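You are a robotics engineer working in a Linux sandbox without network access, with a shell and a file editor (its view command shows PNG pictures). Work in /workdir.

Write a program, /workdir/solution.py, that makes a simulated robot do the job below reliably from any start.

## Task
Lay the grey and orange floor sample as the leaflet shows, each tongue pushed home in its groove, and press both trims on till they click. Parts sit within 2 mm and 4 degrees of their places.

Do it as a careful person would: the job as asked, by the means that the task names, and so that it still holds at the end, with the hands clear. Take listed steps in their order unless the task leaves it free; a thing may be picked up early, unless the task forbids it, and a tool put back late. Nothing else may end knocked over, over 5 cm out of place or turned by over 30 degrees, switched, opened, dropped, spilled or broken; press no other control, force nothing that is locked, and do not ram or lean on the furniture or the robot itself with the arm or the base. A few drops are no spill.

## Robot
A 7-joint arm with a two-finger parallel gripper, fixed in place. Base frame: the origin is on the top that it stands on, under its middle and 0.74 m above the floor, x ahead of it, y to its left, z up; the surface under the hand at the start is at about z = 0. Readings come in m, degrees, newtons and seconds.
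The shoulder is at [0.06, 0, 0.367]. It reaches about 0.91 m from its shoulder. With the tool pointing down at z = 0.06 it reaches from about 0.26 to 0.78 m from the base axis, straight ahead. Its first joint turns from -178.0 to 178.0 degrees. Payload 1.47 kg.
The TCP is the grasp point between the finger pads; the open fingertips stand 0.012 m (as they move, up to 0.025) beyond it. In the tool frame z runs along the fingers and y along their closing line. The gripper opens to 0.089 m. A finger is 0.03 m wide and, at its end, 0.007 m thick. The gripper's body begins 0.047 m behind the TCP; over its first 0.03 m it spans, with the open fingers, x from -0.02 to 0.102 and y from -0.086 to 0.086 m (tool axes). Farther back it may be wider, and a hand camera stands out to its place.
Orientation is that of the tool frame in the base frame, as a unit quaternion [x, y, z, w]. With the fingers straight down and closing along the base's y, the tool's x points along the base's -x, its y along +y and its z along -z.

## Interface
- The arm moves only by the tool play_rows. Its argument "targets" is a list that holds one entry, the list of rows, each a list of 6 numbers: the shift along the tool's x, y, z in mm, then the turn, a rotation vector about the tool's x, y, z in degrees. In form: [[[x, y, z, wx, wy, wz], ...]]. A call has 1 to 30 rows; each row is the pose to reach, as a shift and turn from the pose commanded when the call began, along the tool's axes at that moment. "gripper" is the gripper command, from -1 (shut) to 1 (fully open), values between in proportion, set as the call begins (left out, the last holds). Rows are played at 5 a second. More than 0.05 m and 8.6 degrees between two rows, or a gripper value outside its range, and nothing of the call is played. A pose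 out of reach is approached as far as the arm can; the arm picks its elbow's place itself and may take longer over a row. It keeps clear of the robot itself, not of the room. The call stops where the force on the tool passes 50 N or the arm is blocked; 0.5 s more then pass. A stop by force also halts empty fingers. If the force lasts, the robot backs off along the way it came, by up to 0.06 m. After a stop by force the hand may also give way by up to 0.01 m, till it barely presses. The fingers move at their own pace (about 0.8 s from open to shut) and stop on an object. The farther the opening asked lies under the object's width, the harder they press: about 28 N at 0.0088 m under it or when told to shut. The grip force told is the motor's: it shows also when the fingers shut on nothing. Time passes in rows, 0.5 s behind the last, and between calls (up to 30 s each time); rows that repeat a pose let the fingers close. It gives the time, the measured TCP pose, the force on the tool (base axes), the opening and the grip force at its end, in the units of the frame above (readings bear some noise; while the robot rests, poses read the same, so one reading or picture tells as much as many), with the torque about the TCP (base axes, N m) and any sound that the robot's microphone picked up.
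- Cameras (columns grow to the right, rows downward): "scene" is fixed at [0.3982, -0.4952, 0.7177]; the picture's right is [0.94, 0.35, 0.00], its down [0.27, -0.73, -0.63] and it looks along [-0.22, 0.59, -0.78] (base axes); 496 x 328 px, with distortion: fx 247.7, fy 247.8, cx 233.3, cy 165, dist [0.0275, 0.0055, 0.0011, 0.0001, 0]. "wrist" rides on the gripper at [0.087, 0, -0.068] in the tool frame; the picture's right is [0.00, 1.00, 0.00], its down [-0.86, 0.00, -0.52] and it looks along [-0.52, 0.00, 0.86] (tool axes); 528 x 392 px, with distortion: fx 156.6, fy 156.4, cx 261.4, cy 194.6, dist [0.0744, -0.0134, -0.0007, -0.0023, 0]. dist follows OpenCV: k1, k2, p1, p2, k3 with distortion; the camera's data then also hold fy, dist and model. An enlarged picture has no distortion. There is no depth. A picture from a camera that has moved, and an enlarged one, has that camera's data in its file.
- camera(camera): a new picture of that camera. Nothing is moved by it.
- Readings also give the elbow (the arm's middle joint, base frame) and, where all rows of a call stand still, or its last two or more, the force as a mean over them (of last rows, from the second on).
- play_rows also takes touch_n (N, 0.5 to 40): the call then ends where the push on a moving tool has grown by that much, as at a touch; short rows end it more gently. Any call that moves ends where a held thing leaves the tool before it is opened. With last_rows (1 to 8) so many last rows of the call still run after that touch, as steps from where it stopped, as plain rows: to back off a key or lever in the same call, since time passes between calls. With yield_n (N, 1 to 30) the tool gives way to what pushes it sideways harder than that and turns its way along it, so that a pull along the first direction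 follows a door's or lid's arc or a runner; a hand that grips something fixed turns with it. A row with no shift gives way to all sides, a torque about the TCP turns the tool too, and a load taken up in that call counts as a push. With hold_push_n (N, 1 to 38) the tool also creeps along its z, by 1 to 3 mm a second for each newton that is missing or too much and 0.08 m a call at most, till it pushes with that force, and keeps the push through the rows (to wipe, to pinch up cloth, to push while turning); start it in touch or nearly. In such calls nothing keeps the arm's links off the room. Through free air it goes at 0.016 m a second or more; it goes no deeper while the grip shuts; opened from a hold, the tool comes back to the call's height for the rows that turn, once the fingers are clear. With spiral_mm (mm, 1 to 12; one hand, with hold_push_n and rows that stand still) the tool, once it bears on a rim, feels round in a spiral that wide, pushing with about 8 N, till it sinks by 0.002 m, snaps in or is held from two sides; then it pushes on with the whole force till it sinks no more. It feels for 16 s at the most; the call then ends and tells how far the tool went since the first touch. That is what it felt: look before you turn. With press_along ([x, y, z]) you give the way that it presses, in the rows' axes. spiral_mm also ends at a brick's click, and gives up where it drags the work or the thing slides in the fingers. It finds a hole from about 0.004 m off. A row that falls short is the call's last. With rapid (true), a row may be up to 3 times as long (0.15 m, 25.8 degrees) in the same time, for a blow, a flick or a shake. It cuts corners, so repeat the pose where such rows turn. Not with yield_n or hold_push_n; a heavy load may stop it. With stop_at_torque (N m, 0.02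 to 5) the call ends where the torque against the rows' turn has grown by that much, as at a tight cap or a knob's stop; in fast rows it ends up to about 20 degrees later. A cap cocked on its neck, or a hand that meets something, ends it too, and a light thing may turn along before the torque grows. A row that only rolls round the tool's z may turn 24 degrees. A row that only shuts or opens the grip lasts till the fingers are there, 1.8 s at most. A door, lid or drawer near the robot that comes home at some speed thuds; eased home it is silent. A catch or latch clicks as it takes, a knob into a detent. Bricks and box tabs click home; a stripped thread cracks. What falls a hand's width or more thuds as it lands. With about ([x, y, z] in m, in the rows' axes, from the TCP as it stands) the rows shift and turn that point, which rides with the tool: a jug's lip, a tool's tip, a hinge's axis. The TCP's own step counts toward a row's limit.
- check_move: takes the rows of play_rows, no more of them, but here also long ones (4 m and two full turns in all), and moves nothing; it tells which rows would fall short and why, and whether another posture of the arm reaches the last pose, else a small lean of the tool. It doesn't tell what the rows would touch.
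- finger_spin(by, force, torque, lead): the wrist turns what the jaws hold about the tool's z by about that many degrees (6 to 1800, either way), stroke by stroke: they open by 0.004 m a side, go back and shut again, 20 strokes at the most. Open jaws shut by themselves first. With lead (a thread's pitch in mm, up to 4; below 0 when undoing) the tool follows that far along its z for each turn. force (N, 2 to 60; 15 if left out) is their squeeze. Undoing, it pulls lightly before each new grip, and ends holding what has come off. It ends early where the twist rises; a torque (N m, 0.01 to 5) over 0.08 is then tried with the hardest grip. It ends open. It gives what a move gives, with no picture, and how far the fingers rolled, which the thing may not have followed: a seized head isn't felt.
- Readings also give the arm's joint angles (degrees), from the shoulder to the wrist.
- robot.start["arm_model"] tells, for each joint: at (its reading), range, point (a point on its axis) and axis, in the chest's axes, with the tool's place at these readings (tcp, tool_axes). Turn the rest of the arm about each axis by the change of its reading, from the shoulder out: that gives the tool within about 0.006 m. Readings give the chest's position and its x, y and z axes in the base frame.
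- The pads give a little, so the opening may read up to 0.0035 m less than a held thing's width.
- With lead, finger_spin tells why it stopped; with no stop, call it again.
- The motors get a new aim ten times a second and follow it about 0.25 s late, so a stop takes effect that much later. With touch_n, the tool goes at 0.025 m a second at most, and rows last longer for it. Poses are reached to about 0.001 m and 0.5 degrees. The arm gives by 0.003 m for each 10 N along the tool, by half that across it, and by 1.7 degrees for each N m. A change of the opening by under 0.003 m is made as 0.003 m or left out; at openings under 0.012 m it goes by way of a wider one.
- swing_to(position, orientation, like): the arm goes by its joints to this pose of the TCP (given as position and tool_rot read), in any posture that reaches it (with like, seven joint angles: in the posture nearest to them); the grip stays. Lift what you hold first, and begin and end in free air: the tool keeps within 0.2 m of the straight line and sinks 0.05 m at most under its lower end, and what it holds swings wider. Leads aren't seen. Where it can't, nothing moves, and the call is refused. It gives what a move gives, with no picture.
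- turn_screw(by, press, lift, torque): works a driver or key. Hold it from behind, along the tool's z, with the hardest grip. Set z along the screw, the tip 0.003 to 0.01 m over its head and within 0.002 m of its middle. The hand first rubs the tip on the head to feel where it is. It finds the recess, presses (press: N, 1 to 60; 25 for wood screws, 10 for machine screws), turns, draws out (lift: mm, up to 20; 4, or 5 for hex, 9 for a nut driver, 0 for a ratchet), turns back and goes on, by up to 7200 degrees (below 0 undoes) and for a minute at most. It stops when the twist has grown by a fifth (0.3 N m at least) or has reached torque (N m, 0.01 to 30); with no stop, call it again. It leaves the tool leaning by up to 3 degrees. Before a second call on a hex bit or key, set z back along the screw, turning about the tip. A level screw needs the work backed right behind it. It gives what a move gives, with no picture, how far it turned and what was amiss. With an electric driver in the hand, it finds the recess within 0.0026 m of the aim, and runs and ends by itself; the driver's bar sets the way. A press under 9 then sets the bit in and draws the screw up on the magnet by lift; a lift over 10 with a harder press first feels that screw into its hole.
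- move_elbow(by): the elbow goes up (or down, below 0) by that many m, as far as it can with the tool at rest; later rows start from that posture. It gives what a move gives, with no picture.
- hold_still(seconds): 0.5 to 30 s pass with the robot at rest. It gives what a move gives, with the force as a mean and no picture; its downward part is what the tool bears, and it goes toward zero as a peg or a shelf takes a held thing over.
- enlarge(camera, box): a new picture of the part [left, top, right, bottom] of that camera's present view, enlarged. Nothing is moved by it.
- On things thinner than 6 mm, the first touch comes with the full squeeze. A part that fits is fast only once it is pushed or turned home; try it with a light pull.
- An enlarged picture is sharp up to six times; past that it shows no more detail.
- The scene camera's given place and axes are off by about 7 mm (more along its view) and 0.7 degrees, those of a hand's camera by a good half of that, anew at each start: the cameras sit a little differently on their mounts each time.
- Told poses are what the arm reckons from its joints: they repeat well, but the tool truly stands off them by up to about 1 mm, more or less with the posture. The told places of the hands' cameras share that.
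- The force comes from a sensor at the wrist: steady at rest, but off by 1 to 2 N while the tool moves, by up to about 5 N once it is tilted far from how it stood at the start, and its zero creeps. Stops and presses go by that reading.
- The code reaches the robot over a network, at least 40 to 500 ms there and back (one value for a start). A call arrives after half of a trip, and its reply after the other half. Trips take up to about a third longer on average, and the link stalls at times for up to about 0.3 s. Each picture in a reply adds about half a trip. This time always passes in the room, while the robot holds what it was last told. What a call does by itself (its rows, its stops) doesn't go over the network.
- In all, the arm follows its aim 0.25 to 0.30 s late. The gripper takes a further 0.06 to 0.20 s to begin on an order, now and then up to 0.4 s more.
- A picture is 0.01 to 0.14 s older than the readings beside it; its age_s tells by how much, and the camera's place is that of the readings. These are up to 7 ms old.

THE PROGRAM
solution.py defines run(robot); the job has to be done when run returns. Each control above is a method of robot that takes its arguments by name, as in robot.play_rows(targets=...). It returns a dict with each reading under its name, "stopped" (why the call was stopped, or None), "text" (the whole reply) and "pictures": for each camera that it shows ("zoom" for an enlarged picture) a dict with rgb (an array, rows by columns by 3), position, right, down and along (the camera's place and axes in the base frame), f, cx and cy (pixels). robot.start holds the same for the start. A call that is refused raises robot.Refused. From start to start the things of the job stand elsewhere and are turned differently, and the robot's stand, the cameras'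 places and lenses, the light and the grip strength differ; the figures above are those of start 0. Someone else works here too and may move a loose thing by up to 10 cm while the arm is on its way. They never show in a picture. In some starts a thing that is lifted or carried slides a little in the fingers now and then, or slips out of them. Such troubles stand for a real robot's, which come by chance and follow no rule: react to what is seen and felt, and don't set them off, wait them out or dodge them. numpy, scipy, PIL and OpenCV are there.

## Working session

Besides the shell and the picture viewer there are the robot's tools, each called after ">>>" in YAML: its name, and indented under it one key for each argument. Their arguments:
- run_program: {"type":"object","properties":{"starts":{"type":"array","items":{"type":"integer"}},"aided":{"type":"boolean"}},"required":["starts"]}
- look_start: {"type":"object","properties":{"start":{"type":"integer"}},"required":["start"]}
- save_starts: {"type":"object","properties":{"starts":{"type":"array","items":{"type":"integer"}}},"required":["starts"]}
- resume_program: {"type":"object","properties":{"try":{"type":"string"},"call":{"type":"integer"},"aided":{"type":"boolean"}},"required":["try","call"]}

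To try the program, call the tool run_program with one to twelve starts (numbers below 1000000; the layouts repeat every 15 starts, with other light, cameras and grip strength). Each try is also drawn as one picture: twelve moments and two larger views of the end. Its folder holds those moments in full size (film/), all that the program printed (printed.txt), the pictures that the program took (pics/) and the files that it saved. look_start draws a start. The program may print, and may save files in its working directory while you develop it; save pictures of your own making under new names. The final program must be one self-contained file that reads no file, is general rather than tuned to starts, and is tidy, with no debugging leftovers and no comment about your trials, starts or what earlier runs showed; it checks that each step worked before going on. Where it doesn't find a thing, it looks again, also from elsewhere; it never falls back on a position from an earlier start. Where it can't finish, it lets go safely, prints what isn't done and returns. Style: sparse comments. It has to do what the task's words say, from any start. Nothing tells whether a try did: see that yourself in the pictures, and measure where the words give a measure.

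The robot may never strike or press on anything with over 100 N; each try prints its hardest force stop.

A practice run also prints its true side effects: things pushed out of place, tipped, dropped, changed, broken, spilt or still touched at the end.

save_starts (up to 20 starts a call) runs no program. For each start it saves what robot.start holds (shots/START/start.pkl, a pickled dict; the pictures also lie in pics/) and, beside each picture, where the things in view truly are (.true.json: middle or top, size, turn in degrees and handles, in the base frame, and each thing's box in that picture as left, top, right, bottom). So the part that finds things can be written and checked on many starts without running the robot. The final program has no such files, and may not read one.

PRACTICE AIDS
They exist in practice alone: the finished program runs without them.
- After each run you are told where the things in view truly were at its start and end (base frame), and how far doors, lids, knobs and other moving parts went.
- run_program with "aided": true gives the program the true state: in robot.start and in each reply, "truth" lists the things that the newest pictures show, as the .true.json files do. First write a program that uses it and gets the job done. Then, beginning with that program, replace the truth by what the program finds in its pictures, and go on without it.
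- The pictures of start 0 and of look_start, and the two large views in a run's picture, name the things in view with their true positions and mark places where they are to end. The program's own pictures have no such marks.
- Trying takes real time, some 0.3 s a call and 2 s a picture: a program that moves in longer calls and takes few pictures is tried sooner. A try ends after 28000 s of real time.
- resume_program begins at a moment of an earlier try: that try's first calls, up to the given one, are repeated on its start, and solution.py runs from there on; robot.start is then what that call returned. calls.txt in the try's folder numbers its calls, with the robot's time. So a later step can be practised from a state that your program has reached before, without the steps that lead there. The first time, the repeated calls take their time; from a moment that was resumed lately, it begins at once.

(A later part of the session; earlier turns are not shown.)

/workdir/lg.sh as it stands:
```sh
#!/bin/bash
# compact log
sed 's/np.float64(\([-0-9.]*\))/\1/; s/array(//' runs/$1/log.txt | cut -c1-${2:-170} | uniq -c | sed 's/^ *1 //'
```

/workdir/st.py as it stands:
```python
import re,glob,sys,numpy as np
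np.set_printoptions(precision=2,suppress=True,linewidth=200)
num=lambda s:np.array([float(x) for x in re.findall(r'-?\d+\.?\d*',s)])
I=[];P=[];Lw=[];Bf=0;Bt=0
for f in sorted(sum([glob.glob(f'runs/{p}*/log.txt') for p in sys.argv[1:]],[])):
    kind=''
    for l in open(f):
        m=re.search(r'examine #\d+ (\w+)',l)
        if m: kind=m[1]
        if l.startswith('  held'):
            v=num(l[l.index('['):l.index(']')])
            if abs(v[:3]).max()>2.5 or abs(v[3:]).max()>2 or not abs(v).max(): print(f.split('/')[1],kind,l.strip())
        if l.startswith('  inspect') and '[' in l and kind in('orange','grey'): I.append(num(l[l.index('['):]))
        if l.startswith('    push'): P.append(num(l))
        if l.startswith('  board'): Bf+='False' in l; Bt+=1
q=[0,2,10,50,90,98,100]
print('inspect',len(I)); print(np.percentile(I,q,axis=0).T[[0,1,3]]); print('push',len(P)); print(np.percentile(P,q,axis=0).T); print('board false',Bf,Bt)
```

```bash
cd /workdir && cat > sm.sh <<'E'
#!/bin/bash
grep "!!\|STOP\|DROP" runs/$1_*/log.txt | grep -v "is laid and\|no longer where\|!!.*held thing\|injected" | sed 's/; the commanded pose is now the measured one//; s/log.txt//' | cut -c10-170 ; python st.py $1;  for d in runs/$1_*; do echo -n "${d#*_start}: $(grep -c "feel push" $d/log.txt) $(grep -c inspect $d/log.txt) $(grep -c "examine.*None" $d/log.txt) $(grep -c nofollow $d/log.txt) $(grep -c unwind $d/log.txt) $(grep -c "board.*False" $d/log.txt) | "; done; echo; echo "(false pushes, inspects, None, nofollow, unwind, board false)"
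E
chmod +x sm.sh; ./sm.sh 025; cp sol.py best_sol_025.py
```

```text
start52/:    STOP stopped in row 5: the held thing left the tool [ 0.1 -0.3  0.2] z 75 ['play', 'follow', 'travel', 'travel_to_best', 'bring']
start52/:    STOP stopped in row 5: the held thing left the tool [-0.3  0.4 -0.2] z 83 ['play', 'follow', 'travel', 'travel_to_best', 'bring']
start58/:    STOP stopped in row 2: the arm was blocked (arm near the robot's body) [ 0.  -0.2  0.1] z 95 ['play', 'follow', 'travel', 'travel_to_best', 'pick']
start58/:!! laying the orange block: stopped in row 2: the arm was blocked (arm near the robot's body)
start58/:!! laying the short trim: the part is not home
start58/:!! laying the short trim: a finger came down on something
start68/:    STOP stopped in row 7: the held thing left the tool [-0.8 -0.2  0.5] z 71 ['play', 'follow', 'travel', 'travel_to_best', 'bring']
025_start48 grey held #38 [ 2.75 -0.66 -0.86 -0.53 -1.78 -0.35] op 57.7
025_start50 orange held #52 [ 0.78 -0.43 -6.66  0.07 -0.52  0.34] op 53.9
025_start51 grey held #66 [ 0.49 -0.06 -2.71 -0.24  1.01  0.2 ] op 57.3
025_start52 orange held #57 [-1.07 -1.61 -4.03 -0.04  0.89  0.05] op 54.0
025_start58 orange held #80 [ 1.78 -0.12 -3.43 -0.61 -2.28  0.09] op 57.3
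025_start68 orange held #45 [ 0.14  0.09 -3.1   0.55  0.1  -0.57] op 57.7
inspect 108
[[-1.47 -0.67 -0.4   0.15  0.52  0.73  0.76]
 [-1.08 -0.78 -0.53 -0.17  0.27  0.37  0.53]
 [-0.69 -0.43 -0.29 -0.    0.17  0.35  0.43]]
push 324
[[0.8  0.9  1.1  1.6  2.1  2.5  3.  ]
 [0.6  1.15 1.6  2.6  3.6  4.25 5.2 ]]
board false 0 278
45: 0 11 0 9 2 0 | 47: 0 11 0 6 2 0 | 48: 0 11 0 0 0 0 | 49: 0 11 0 30 2 0 | 50: 0 11 0 0 0 0 | 51: 0 11 0 9 1 0 | 52: 0 11 0 72 4 0 | 54: 0 11 0 6 1 0 | 55: 0 11 0 0 0 0 | 56: 0 11 0 0 1 0 | 58: 0 12 0 42 3 0 | 68: 0 11 0 0 0 0 | 
(false pushes, inspects, None, nofollow, unwind, board false)
```

```bash
cd /workdir && ./lg.sh 025_start58 200 | head -120
```

```text
survey #5 [ 375.78 -294.59] 177.4 leaflet [ 392.3  -550.92] 180.0
calib #11 [-2.68  0.8  -0.72 -0.21  0.03  0.02] [ 379.63 -294.9 ] 177.7
  scan #12 ['o0.75', 'o0.74', 'o0.73', 'o0.71', 'o0.71']
0 examine #13 orange ([  49.97, -186.99,   18.  ]), -90, 0.0)
!! laying the orange block: the part is no longer where it was
    unwind [-41.  -1. -14. 107.  -0.  74.   0.]
  scan #16 ['o0.73', 'o0.72', 'o0.72', 'o0.72', 'o0.71']
    nofollow hover  joint 2, 7 at its end (1 is at the shoulder)
    nofollow hover  joint 1, 7 at its end (1 is at the shoulder)
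    nofollow hover  joint 7 at its end (1 is at the shoulder); s
    nofollow hover  joint 2, 7 at its end (1 is at the shoulder)
    nofollow hover  joint 1, 2, 7 at its end (1 is at the should
    nofollow hover  joint 7 at its end (1 is at the shoulder); s
    nofollow hover  joint 1, 2, 7 at its end (1 is at the should
      2     nofollow hover  joint 7 at its end (1 is at the shoulder); s
    nofollow hover  the arm would meet the robot's body; short b
    nofollow hover  joint 1, 7 at its end (1 is at the shoulder)
    nofollow hover  joint 7 at its end (1 is at the shoulder); s
    nofollow hover  joint 1, 7 at its end (1 is at the shoulder)
      2     nofollow hover  joint 7 at its end (1 is at the shoulder); s
    nofollow hover  joint 2, 7 at its end (1 is at the shoulder)
    nofollow hover  joint 1, 2, 7 at its end (1 is at the should
    nofollow hover  joint 7 at its end (1 is at the shoulder); s
    nofollow hover  joint 1, 7 at its end (1 is at the shoulder)
      2     nofollow hover  joint 7 at its end (1 is at the shoulder); s
    nofollow hover  joint 1, 2, 7 at its end (1 is at the should
    nofollow hover  joint 1, 7 at its end (1 is at the shoulder)
    nofollow hover  joint 7 at its end (1 is at the shoulder); s
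      2     nofollow hover  joint 2, 7 at its end (1 is at the shoulder)
    nofollow hover  joint 7 at its end (1 is at the shoulder); s
    unwind [-52.  -1.  -2. 107.  -0.  73.   0.]
0 examine #17 orange ([ 149.8, -187.4,   18. ]), -180, 0.0)
  pick #19 [-68.16   0.25   0.07 -21.9   -0.25  -9.82   0.02] op 57.6 shift [ 0.34 -0.81 -1.34 -0.13] [-82.   0.  18. 172.  14.  17.  12.] 
  held #20 [ 0.67 -0.73 -1.06 -0.33  1.59 -0.09] op 57.6
  board #21 True [ 0.15 -0.23 -0.27  0.08] 0.51
  lower 18.6 True [-0.2  0.1  0.9] [  0.54 -44.93  -8.59]
    push 2.1 1.3
    push 1.4 1.5
    push 1.9 2.8
  board #22 True [ 0.32  0.06 -0.05 -0.1 ] 0.48
  inspect #23 [ 0.53 -0.51  0.    0.09]
    nofollow hover  joint 2, 7 at its end (1 is at the shoulder)
      2     nofollow hover  joint 7 at its end (1 is at the shoulder); s
    nofollow hover  joint 2, 7 at its end (1 is at the shoulder)
      5     nofollow hover  joint 7 at its end (1 is at the shoulder); s
1 examine #24 orange ([   9.53, -229.77,   18.  ]), -88, 0.0)
    STOP stopped in row 2: the arm was blocked (arm near the robot's body); the commanded pose is now the measured one [ 0.  -0.2  0.1] z 95 ['play', 'follow', 'travel', 'travel_to_best', 'pick']
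!! laying the orange block: stopped in row 2: the arm was blocked (arm near the robot's body); the commanded pose is now the measured one
  scan #26 ['o0.72', 'o0.72', 'o0.71', 'o0.70']
1 examine #27 orange ([   9.59, -229.68,   18.  ]), -88, 0.0)
  pick #29 [-101.77    0.23    0.07  -76.06    0.11    0.23    0.  ] op 57.6 shift [-0.43  0.9  -0.65  0.07] [-114.    3.    7.  175.  -13.    2.   85.] 
      6     nofollow bring  joint 7 at its end (1 is at the shoulder); s
  held #30 [-0.3   0.1   0.2   0.18  0.38  0.05] op 57.6
  board #31 True [-0.06  0.   -0.11 -0.1 ] 0.63
  lower 19.4 True [ 0.  -0.2  1. ] [  0.47 136.66   0.49]
    push 1.6 1.5
    push 1.4 2.9
    push 1.5 3.7
    unwind [-66.  -1.  21. 107.   0.  73.  -0.]
  board #32 True [-0.24  0.14  0.11  0.12] 0.53
  inspect #33 [ 0.29  0.12  0.   -0.35]
  scan #34 ['s0.65', 'l0.62', 'g0.61', 'g0.60', 'g0.57', 'g0.52', 'o0.72', 'o0.71', 'o0.70']
2 examine #35 grey ([ 729.93, -280.55,   18.  ]), -90, 0.0)
  pick #37 [-23.8    0.69   0.07  24.13  -0.14   9.52  -0.01] op 57.6 shift [-0.26  0.25 -0.51 -0.01] [-27.  66.   6.  59.  -2.  46. -24.] 
  held #38 [ 0.47 -0.18 -1.34  0.16  0.48 -0.02] op 57.6
  board #39 True [ 0.05 -0.34  0.06 -0.  ] 0.35
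  lower 19.0 True [ 0.  -0.3  1.2] [  0.4  -42.21  10.38]
    push 1.6 2.5
    push 1.0 1.7
    push 2.0 3.1
  board #40 True [ 0.03  0.11 -0.2  -0.08] 0.53
  inspect #41 [-0.03 -0.36  0.   -0.29]
3 examine #42 grey ([ 730.11, -187.29,   18.  ]), 180, 0.0)
  pick #44 [-15.75   0.7    0.07  15.86   0.34  -0.34  -0.  ] op 57.3 shift [ 0.15  0.04 -0.59 -0.04] [-19.  68.   7.  54.  -8.  59. -13.] 
  held #45 [ 0.84 -0.06 -0.76  0.38  0.53 -0.2 ] op 57.3
  board #46 True [0.45 0.16 0.01 0.  ] 0.29
  lower 19.2 True [0.  0.1 0.7] [ 0.48 35.69  0.45]
    push 1.5 2.1
    push 1.0 2.1
    push 1.5 3.4
  board #47 True [-0.36 -0.06 -0.16  0.06] 0.52
  inspect #48 [ 0.36 -0.05  0.    0.02]
4 examine #49 orange ([ 149.57, -280.16,   18.  ]), 90, 0.0)
  pick #51 [-72.57   0.29   0.07 -17.43   0.     0.16  -0.  ] op 57.3 shift [ 0.46  0.23 -1.26  0.15] [-66.   9.  -5. 164.   6.   7.  13.] 
  held #52 [-0.3   0.03  0.57  0.07  0.56  0.04] op 57.3
  board #53 True [ 0.09 -0.03 -0.    0.01] 0.25
  lower 19.3 True [ 0.3 -0.1  0.6] [ 0.44 39.5   0.35]
    push 1.4 3.1
    push 1.1 3.6
    push 1.0 3.0
  board #54 True [-0.39  0.15 -0.08 -0.01] 0.57
  inspect #55 [ 0.23  0.21  0.   -0.15]
5 examine #56 orange ([  52.47, -371.13,   18.  ]), -109, 0.0)
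  pick #58 [-90.71   0.37   0.07  71.26   0.07  -0.25  -0.  ] op 57.3 shift [ 0.13  0.27 -0.4  -0.07] [-84.  17.  -6. 149.   6.  14. -75.] 
  held #59 [-0.28 -0.48 -2.28 -0.09  0.55 -0.03] op 57.3
  board #60 True [ 0.08 -0.17  0.15 -0.04] 0.36
  lower 19.4 True [0.1 0.2 0.5] [  0.4 -43.8   0.5]
    push 1.7 2.9
    push 1.3 3.0
    push 1.8 1.6
  board #61 True [-0.01  0.08  0.02 -0.04] 0.57
  inspect #62 [ 0.38 -0.18  0.    0.08]
6 examine #63 grey ([ 630.  , -280.04,   18.  ]), -180, 0.0)
  pick #65 [-26.19   0.64   0.07 -63.64  -0.24  -0.08   0.  ] op 57.6 shift [ 0.19 -0.15 -0.58  0.01] [-16.  53. -14.  82.  16.  47.  55.] 
  held #66 [ 0.32 -0.69  0.04 -0.25  0.02  0.21] op 57.6
  board #67 True [ 0.06 -0.   -0.04 -0.06] 0.57
  lower 19.5 True [0.5 0.3 0.9] [  0.45 -58.92   0.  ]
    push 1.6 2.4
    push 1.7 2.1
    push 1.7 2.4
  board #68 True [-0.1   0.13 -0.17  0.1 ] 0.53
  inspect #69 [-0.21 -0.24  0.   -0.27]
7 examine #70 grey ([ 630.07, -187.07,   18.  ]), -180, 0.0)
  pick #72 [-18.25   0.6    0.07 -71.42  -0.32  -0.     0.  ] op 57.6 shift [ 0.16  0.04 -0.38  0.07] [ -7.  47. -13.  94.  15.  41.  62.] 
  held #73 [ 0.78 -0.12 -0.92  0.1   0.58  0.03] op 57.6
  board #74 True [-0.13  0.    0.18 -0.07] 0.56
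  lower 19.3 True [ 0.4 -0.3  0.4] [  0.4  -54.51   0.57]
    push 1.8 2.4
    push 1.5 3.4
    push 1.8 2.4
```

```bash
cd /workdir && cat src/p0_head.py src/p1_arm.py
```

```text
"""Lays the floor blocks as the leaflet shows and clicks both trims on.

Poses are 4x4 matrices; lengths are in metres, angles in degrees. A part's origin is the
middle of its top face. The board's fence, and a block's tongues, lie on its -x and +y sides.
"""
from itertools import product

import cv2
import numpy as np
from numpy.linalg import inv, norm
from scipy.spatial.transform import Rotation

PATTERN = (("orange", "orange", "grey"), ("grey", "orange", "orange"), ("grey", "grey", "orange"))
SIDE, THICK, TONGUE = 0.054, 0.014, 0.003
SIZES = {"orange": (SIDE, SIDE), "grey": (SIDE, SIDE), "short": (0.186, 0.024), "long": (0.210, 0.024)}
HOLES = {"short": 0.075, "long": 0.090}
TONES = {"orange": (0, 1.0, 0.2), "grey": (0, -1.5, -3.0)}
GRAIN = {"orange": 0.018, "grey": 0.03}
NAMES = {"orange": "orange block", "grey": "grey block", "short": "short trim", "long": "long trim"}
TRAY_Z, BOARD_Z, PIN_Z, FLOOR_Z, CARRY_Z = 0.004, 0.020, 0.031, 0.034, 0.048
TOPS = (TRAY_Z + THICK, FLOOR_Z, FLOOR_Z + THICK)
SHOULDER = np.array([0.06, 0.0, 0.367])
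WRIST, FINGER = 0.247, 0.007
LOW, HIGH = 0.09, 0.34
GUARD = 12


class Trouble(Exception):
    """A step did not work; it may be tried again."""


class GiveUp(Exception):
    """The job cannot be finished."""


# ---------------------------------------------------------------- geometry

def frame(x=0.0, y=0.0, z=0.0, yaw=0.0):
    c, s = np.cos(np.radians(yaw)), np.sin(np.radians(yaw))
    return np.array([[c, -s, 0, x], [s, c, 0, y], [0, 0, 1, z], [0, 0, 0, 1]])


def twist(v):
    """Pose (or poses) from a shift and a rotation vector."""
    v = np.asarray(v, float)
    T = np.zeros(v.shape[:-1] + (4, 4))
    T[..., :3, :3] = Rotation.from_rotvec(v[..., 3:], degrees=True).as_matrix()
    T[..., :3, 3], T[..., 3, 3] = v[..., :3], 1
    return T


def untwist(T):
    return np.r_[T[:3, 3], Rotation.from_matrix(T[:3, :3]).as_rotvec(degrees=True)]


def apply(T, points):
    return np.asarray(points, float) @ T[:3, :3].T + T[:3, 3]


def wrap(angle, period=360):
    return (angle + period / 2) % period - period / 2


def bearing(v):
    return np.degrees(np.arctan2(v[1], v[0]))


def unit(angle):
    return frame(yaw=angle)[:3, 0]


def gap(A, B):
    """Distance and angle between two poses."""
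    d = untwist(inv(A) @ B)
    return norm(d[:3]), norm(d[3:])


def corners(xs, ys, zs):
    return np.array(list(product(xs, ys, zs)), float)


def outline(kind):
    a, b = np.array(SIZES[kind]) / 2
    return corners((-a, a), (-b, b), (0, -THICK))


def hand(point, heading, lean=0.0):
    """Tool pointing down, camera toward heading, fingers tipped toward heading by lean."""
    return frame(*point, heading) @ np.diag([1.0, -1, -1, 1]) @ twist([0, 0, 0, 0, lean, 0])


def fingertip(opening):
    """How far the fingertips stand beyond the TCP."""
    return np.interp(opening, [0, 0.024, 0.040, 0.057, 0.066, 0.089],
                     [0.0242, 0.0249, 0.0240, 0.0214, 0.0196, 0.0120])


def stance(point, heading, lean, opening, depth):
    """Tool pose whose fingers reach depth below point, with the part of them below it centred on it."""
    T = hand(point, heading, lean)
    T[:3, 3] += np.clip(0.00042 * lean, -0.01, 0.01) * unit(heading) - fingertip(opening) * T[:3, 2]
    T[2, 3] += 0.015 * abs(np.sin(np.radians(lean))) - depth
    return T


def polar(T):
    """Azimuth and radius of the wrist, TCP height, roll against the azimuth, and tilt."""
    wrist = T[:3, 3] - WRIST * T[:3, 2] - SHOULDER
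    heading = bearing(T[:3, 1]) + 90
    tilt = untwist(inv(hand((0, 0, 0), heading)) @ T)[3:]
    return np.r_[bearing(wrist), norm(wrist[:2]), T[2, 3], wrap(heading - bearing(wrist)), tilt]


def unpolar(c):
    T = hand((0, 0, c[2]), c[0] + c[3]) @ twist(np.r_[0, 0, 0, c[4:]])
    T[:2, 3] = (SHOULDER + c[1] * unit(c[0]) + WRIST * T[:3, 2])[:2]
    return T


# ---------------------------------------------------------------- arm

def box_distance(points, low, high):
    d = np.maximum(np.subtract(low, points), points - np.asarray(high))
    return norm(np.maximum(d, 0), axis=-1) + np.minimum(d.max(axis=-1), 0)


def post_distance(points, x, y, radius, top):
    return np.maximum(np.hypot(points[:, 0] - x, points[:, 1] - y) - radius, points[:, 2] - top)


def hand_balls(opening):
    """Spheres (x, y, z, radius) that cover the hand and wrist; the first six are the fingers."""
    half = opening / 2
    balls = [(x, s * (half + 0.004), 0.012, 0.01) for x in (-0.007, 0.007) for s in (-1, 1)]
    for y, z, radius in ((half + 0.01, -0.014, 0.017), (0.55 * half + 0.04, -0.05, 0.024),
                         (0.022, -0.08, 0.034), (0.02, -0.125, 0.038)):
        balls += [(0, -y, z, radius), (0, y, z, radius)]
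    return balls + [(0.087, 0, -0.072, 0.024), (0.055, 0, -0.1, 0.015), (-0.045, 0, -0.095, 0.028),
                    (0, 0, -0.17, 0.048), (0, 0, -0.22, 0.052), (0, 0, -0.27, 0.06)]


def thinned(poses, count):
    return [poses[i] for i in np.unique(np.linspace(0, len(poses) - 1, count).round().astype(int))]


def cheapest(options, count):
    return sorted((o for o in options if np.isfinite(o[0])), key=lambda o: o[0])[:count]


class Arm:
    """Moves the tool along paths that keep clear of the stand and the leaflet."""

    def __init__(self, robot):
        self.robot = robot
        self.leaflet = None
        self.load = None
        self.clicked = False
        self.read(robot.start)

    def read(self, reply):
        self.reply = reply
        self.pose = frame(*reply["position"])
        self.pose[:3, :3] = Rotation.from_quat(reply["tool_rot"]).as_matrix()
        self.opening, self.joints = reply["opening"], reply["joint angles"]
        self.clicked |= any(word in str(reply.get("heard")) for word in ("snap", "click"))
        return reply

    def rows(self, poses):
        return [[(untwist(inv(self.pose) @ T) * [1000, 1000, 1000, 1, 1, 1]).tolist() for T in poses]]

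    def play(self, poses, opening=None, **options):
        """Plays the poses; returns why it stopped, or None."""
        if opening is not None:
            options["gripper"] = float(np.clip(opening / 0.0889 * 2 - 1, -1, 1))
        for i in range(0, len(poses), 20):
            stopped = self.read(self.robot.play_rows(targets=self.rows(poses[i:i + 20]), **options))["stopped"]
            if stopped:
                return stopped
        return None

    def grip(self, opening):
        self.play([self.pose], opening)

    @staticmethod
    def line(start, goal, step):
        d = untwist(inv(start) @ goal)
        n = int(max(1, np.ceil(norm(d[:3]) / step), np.ceil(norm(d[3:]) / 7.5)))
        return [start @ twist(d * (i + 1) / n) for i in range(n)]

    def settle(self, goal, stopped):
        if not stopped and 0.0006 < gap(self.pose, goal)[0] < 0.015:
            stopped = self.play(self.line(self.pose, goal, 0.01))
        distance, angle = gap(self.pose, goal)
        if stopped or distance > 0.003 or angle > 2:
            raise Trouble(stopped or "the arm fell short of its goal")

    def slide(self, goal, step, **options):
        self.settle(goal, self.play(self.line(self.pose, goal, step), **options))

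    def rise(self, height, step=0.015):
        self.slide(frame(z=height) @ self.pose, step)

    def feel(self, goal, force=4.0, step=0.002, creep=0.004):
        """Goes straight toward goal, slowest at the end; tells whether it touched something."""
        d = untwist(inv(self.pose) @ goal)
        near = self.pose @ twist(d * max(0, 1 - creep / max(norm(d[:3]), 1e-6)))
        return bool(self.play(self.line(self.pose, near, step) + self.line(near, goal, 0.001), touch_n=force))

    def press(self, goal, *args, **options):
        """Feels toward goal, again after each touch, till it gets no farther; returns what is left."""
        for _ in range(4):
            left = gap(self.pose, goal)[0]
            if not self.feel(goal, *args, **options) or gap(self.pose, goal)[0] > left - 0.0008:
                break
        return gap(self.pose, goal)[0]

    def distance(self, points):
        """From each point to the stand, the arm's base or the leaflet."""
        distance = np.min([box_distance(points, (-0.14, -0.135, 0.07), (0.14, 0.21, 0.1)),
                           post_distance(points, 0, 0, 0.12, 0.1), post_distance(points, 0.06, 0, 0.065, 0.45),
                           post_distance(points, -0.11, 0.17, 0.05, 2)], axis=0)
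        if self.leaflet is not None:
            local = apply(inv(self.leaflet), points)
            distance = np.minimum(distance, np.maximum(box_distance(local, (-0.21, 0, -1), (0.21, 0.2, 0.27)),
                                                       local @ [0, -0.866, 0.5]))
        return distance

    def spare(self, T, opening, load):
        """Room to spare at a tool pose: outer reach, inner reach, roll, obstacles, table."""
        c = polar(T)
        inward = -unit(c[0]) + T[:3, 2] * (unit(c[0]) @ T[:3, 2])
        joint = T[:3, 3] - WRIST * T[:3, 2] + 0.076 * inward / norm(inward)
        balls = np.array(hand_balls(opening))
        points, radii = apply(T, balls[:, :3]), balls[:, 3]
        table = (points[6:, 2] - radii[6:]).min() - FLOOR_Z
        points, radii = np.vstack([points, joint]), np.r_[radii, 0.06]
        if load is not None:
            kind, held = load
            rim = outline(kind)[::2] - [0, 0, THICK / 2]
            rim = np.concatenate([np.linspace(rim[i], rim[i + 2], 9) for i in (0, 1)])
            points, radii = np.vstack([points, apply(T @ held, rim)]), np.r_[radii, [THICK / 2] * len(rim)]
        return np.array([0.645 - norm(joint - SHOULDER), c[1] - 0.195, (172 - abs(c[3])) / 1000,
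                         (self.distance(points) - radii).min(), 3 * table])

    def strain(self, T, opening, load=None):
        """0 for an easy pose, growing as the room to spare shrinks, and infinite without any."""
        spare = self.spare(T, opening, load)
        if spare.min() < 0:
            return np.inf
        cost = (np.maximum(0, 1 - spare / [0.03, 0.04, 0.04, 0.04, 0.03]) ** 2).sum()
        radius, roll = polar(T)[[1, 3]]
        cost += max(0, abs(roll) - 70) / 100 * (0.3 + max(0, 0.42 - radius) / 0.15)
        if self.leaflet is not None:
            camera = apply(inv(self.leaflet) @ T, (0.087, 0, -0.072))
            cost += 0.5 * (camera[1] > -0.025 and camera[2] < 0.14)
        return cost

    def here(self):
        c = polar(self.pose)
        roll = -self.joints[6] - wrap(self.joints[4], 180)
        c[3] = roll + wrap(c[3] - roll)
        return c

    def turn_cost(self, T):
        return abs(polar(T)[3] - self.here()[3]) / 900

    def routes(self, a, b, floor, opening, load):
        """Clear paths between two polar poses that cross over at TCP height floor or higher."""
        need = np.minimum(0.012, np.minimum(*(self.spare(unpolar(c), opening, load) for c in (a, b))) - 0.002)
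        need[2] = -1
        for height, radius in product((floor, floor + 0.07, max(floor, HIGH)), (None, 0.32, 0.42, 0.25, 0.52)):
            way = np.array([a, a, a, b, b, b])
            way[1:5, 2] = np.maximum(way[1:5, 2], height)
            if radius:
                way[2:4, 1] = radius
            poses = []
            for c, d in zip(way, np.diff(way, axis=0)):
                tilt = norm(d[4:])
                length = norm([np.radians(d[0]) * (c[1] + max(0, d[1])), d[1], d[2]])
                turn = abs(d[0] + d[3]) + tilt
                length += WRIST * np.radians(tilt + turn * np.radians(norm(c[4:]) + tilt))
                n = int(np.ceil(max(length / 0.03, turn / 7.5) - 1e-6))
                poses += [unpolar(c + d * (i + 1) / n) for i in range(n)]
            if all((self.spare(T, opening, load) >= need).all() for T in poses):
                yield poses or [unpolar(b)]

    def can_follow(self, poses):
        try:
            return not self.robot.check_move(targets=self.rows(poses)).get("would fall short")
        except self.robot.Refused:
            return False

    def travel(self, goal, floor, opening=None, then=(), checked=True):
        """Goes to goal if the arm can follow a clear path there and on through the poses then."""
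        width = self.opening if opening is None else max(opening, self.opening)
        for _, poses in zip(range(3), self.routes(self.here(), polar(goal), floor, width, self.load)):
            if not checked or self.can_follow(thinned(poses, 30 - len(then)) + list(then)):
                self.follow(poses, opening, len(poses) if checked else 3)
                return True
        return False

    def follow(self, poses, opening, stride):
        """Plays a path; where it comes down among the things, it goes slowly and stops at a touch."""
        brisk = max((i for i, T in enumerate([self.pose] + poses) if T[2, 3] > LOW - 0.001), default=len(poses))
        for i in range(0, brisk, stride):
            part = poses[i:brisk][:stride]
            self.settle(part[-1], self.play(part, opening))
        if poses[brisk:]:
            self.settle(poses[-1], self.play(poses[brisk:], opening, touch_n=GUARD))

    def travel_to_best(self, options, floor, opening=None):
        """Options are (cost, goal, later poses, ...); goes to the cheapest that works and returns it."""
        options = cheapest(options, 10)
        for stage in ("as it is", "unwound", "step by step"):
            if stage == "unwound" and options and not self.load:
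                self.unwind()
            for option in options:
                worth_trying = stage != "as it is" or option[0] < options[0][0] + 0.9
                if worth_trying and self.travel(option[1], floor, opening, option[2], stage != "step by step"):
                    return option
        raise Trouble("no way to reach the spot")

    def twisted(self):
        return abs(self.joints[2]) > 90 or abs(self.joints[4]) > 100

    def raise_elbow(self):
        self.read(self.robot.move_elbow(by=0.3))

    def unwind(self):
        """Puts the arm into its plain posture, high up where the upper arm stands upright."""
        c = self.here()
        c[1:3] = 0.43, HIGH + 0.05
        try:
            self.travel(unpolar(c), 0.1, checked=False)
        except Trouble:
            if self.reply["stopped"]:
                raise
        if self.pose[2, 3] < HIGH - 0.04:
            raise Trouble("the arm cannot rise")
        T = unpolar(np.r_[c[0], 0.475, c[2], 0, 0, 0, 0])
        turn = Rotation.from_matrix(T[:3, :3]).as_quat().tolist()
        self.read(self.robot.swing_to(position=T[:3, 3].tolist(), orientation=turn,
                                      like=[float(c[0]), 0, 0, 108, 0, 72, 0]))
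```

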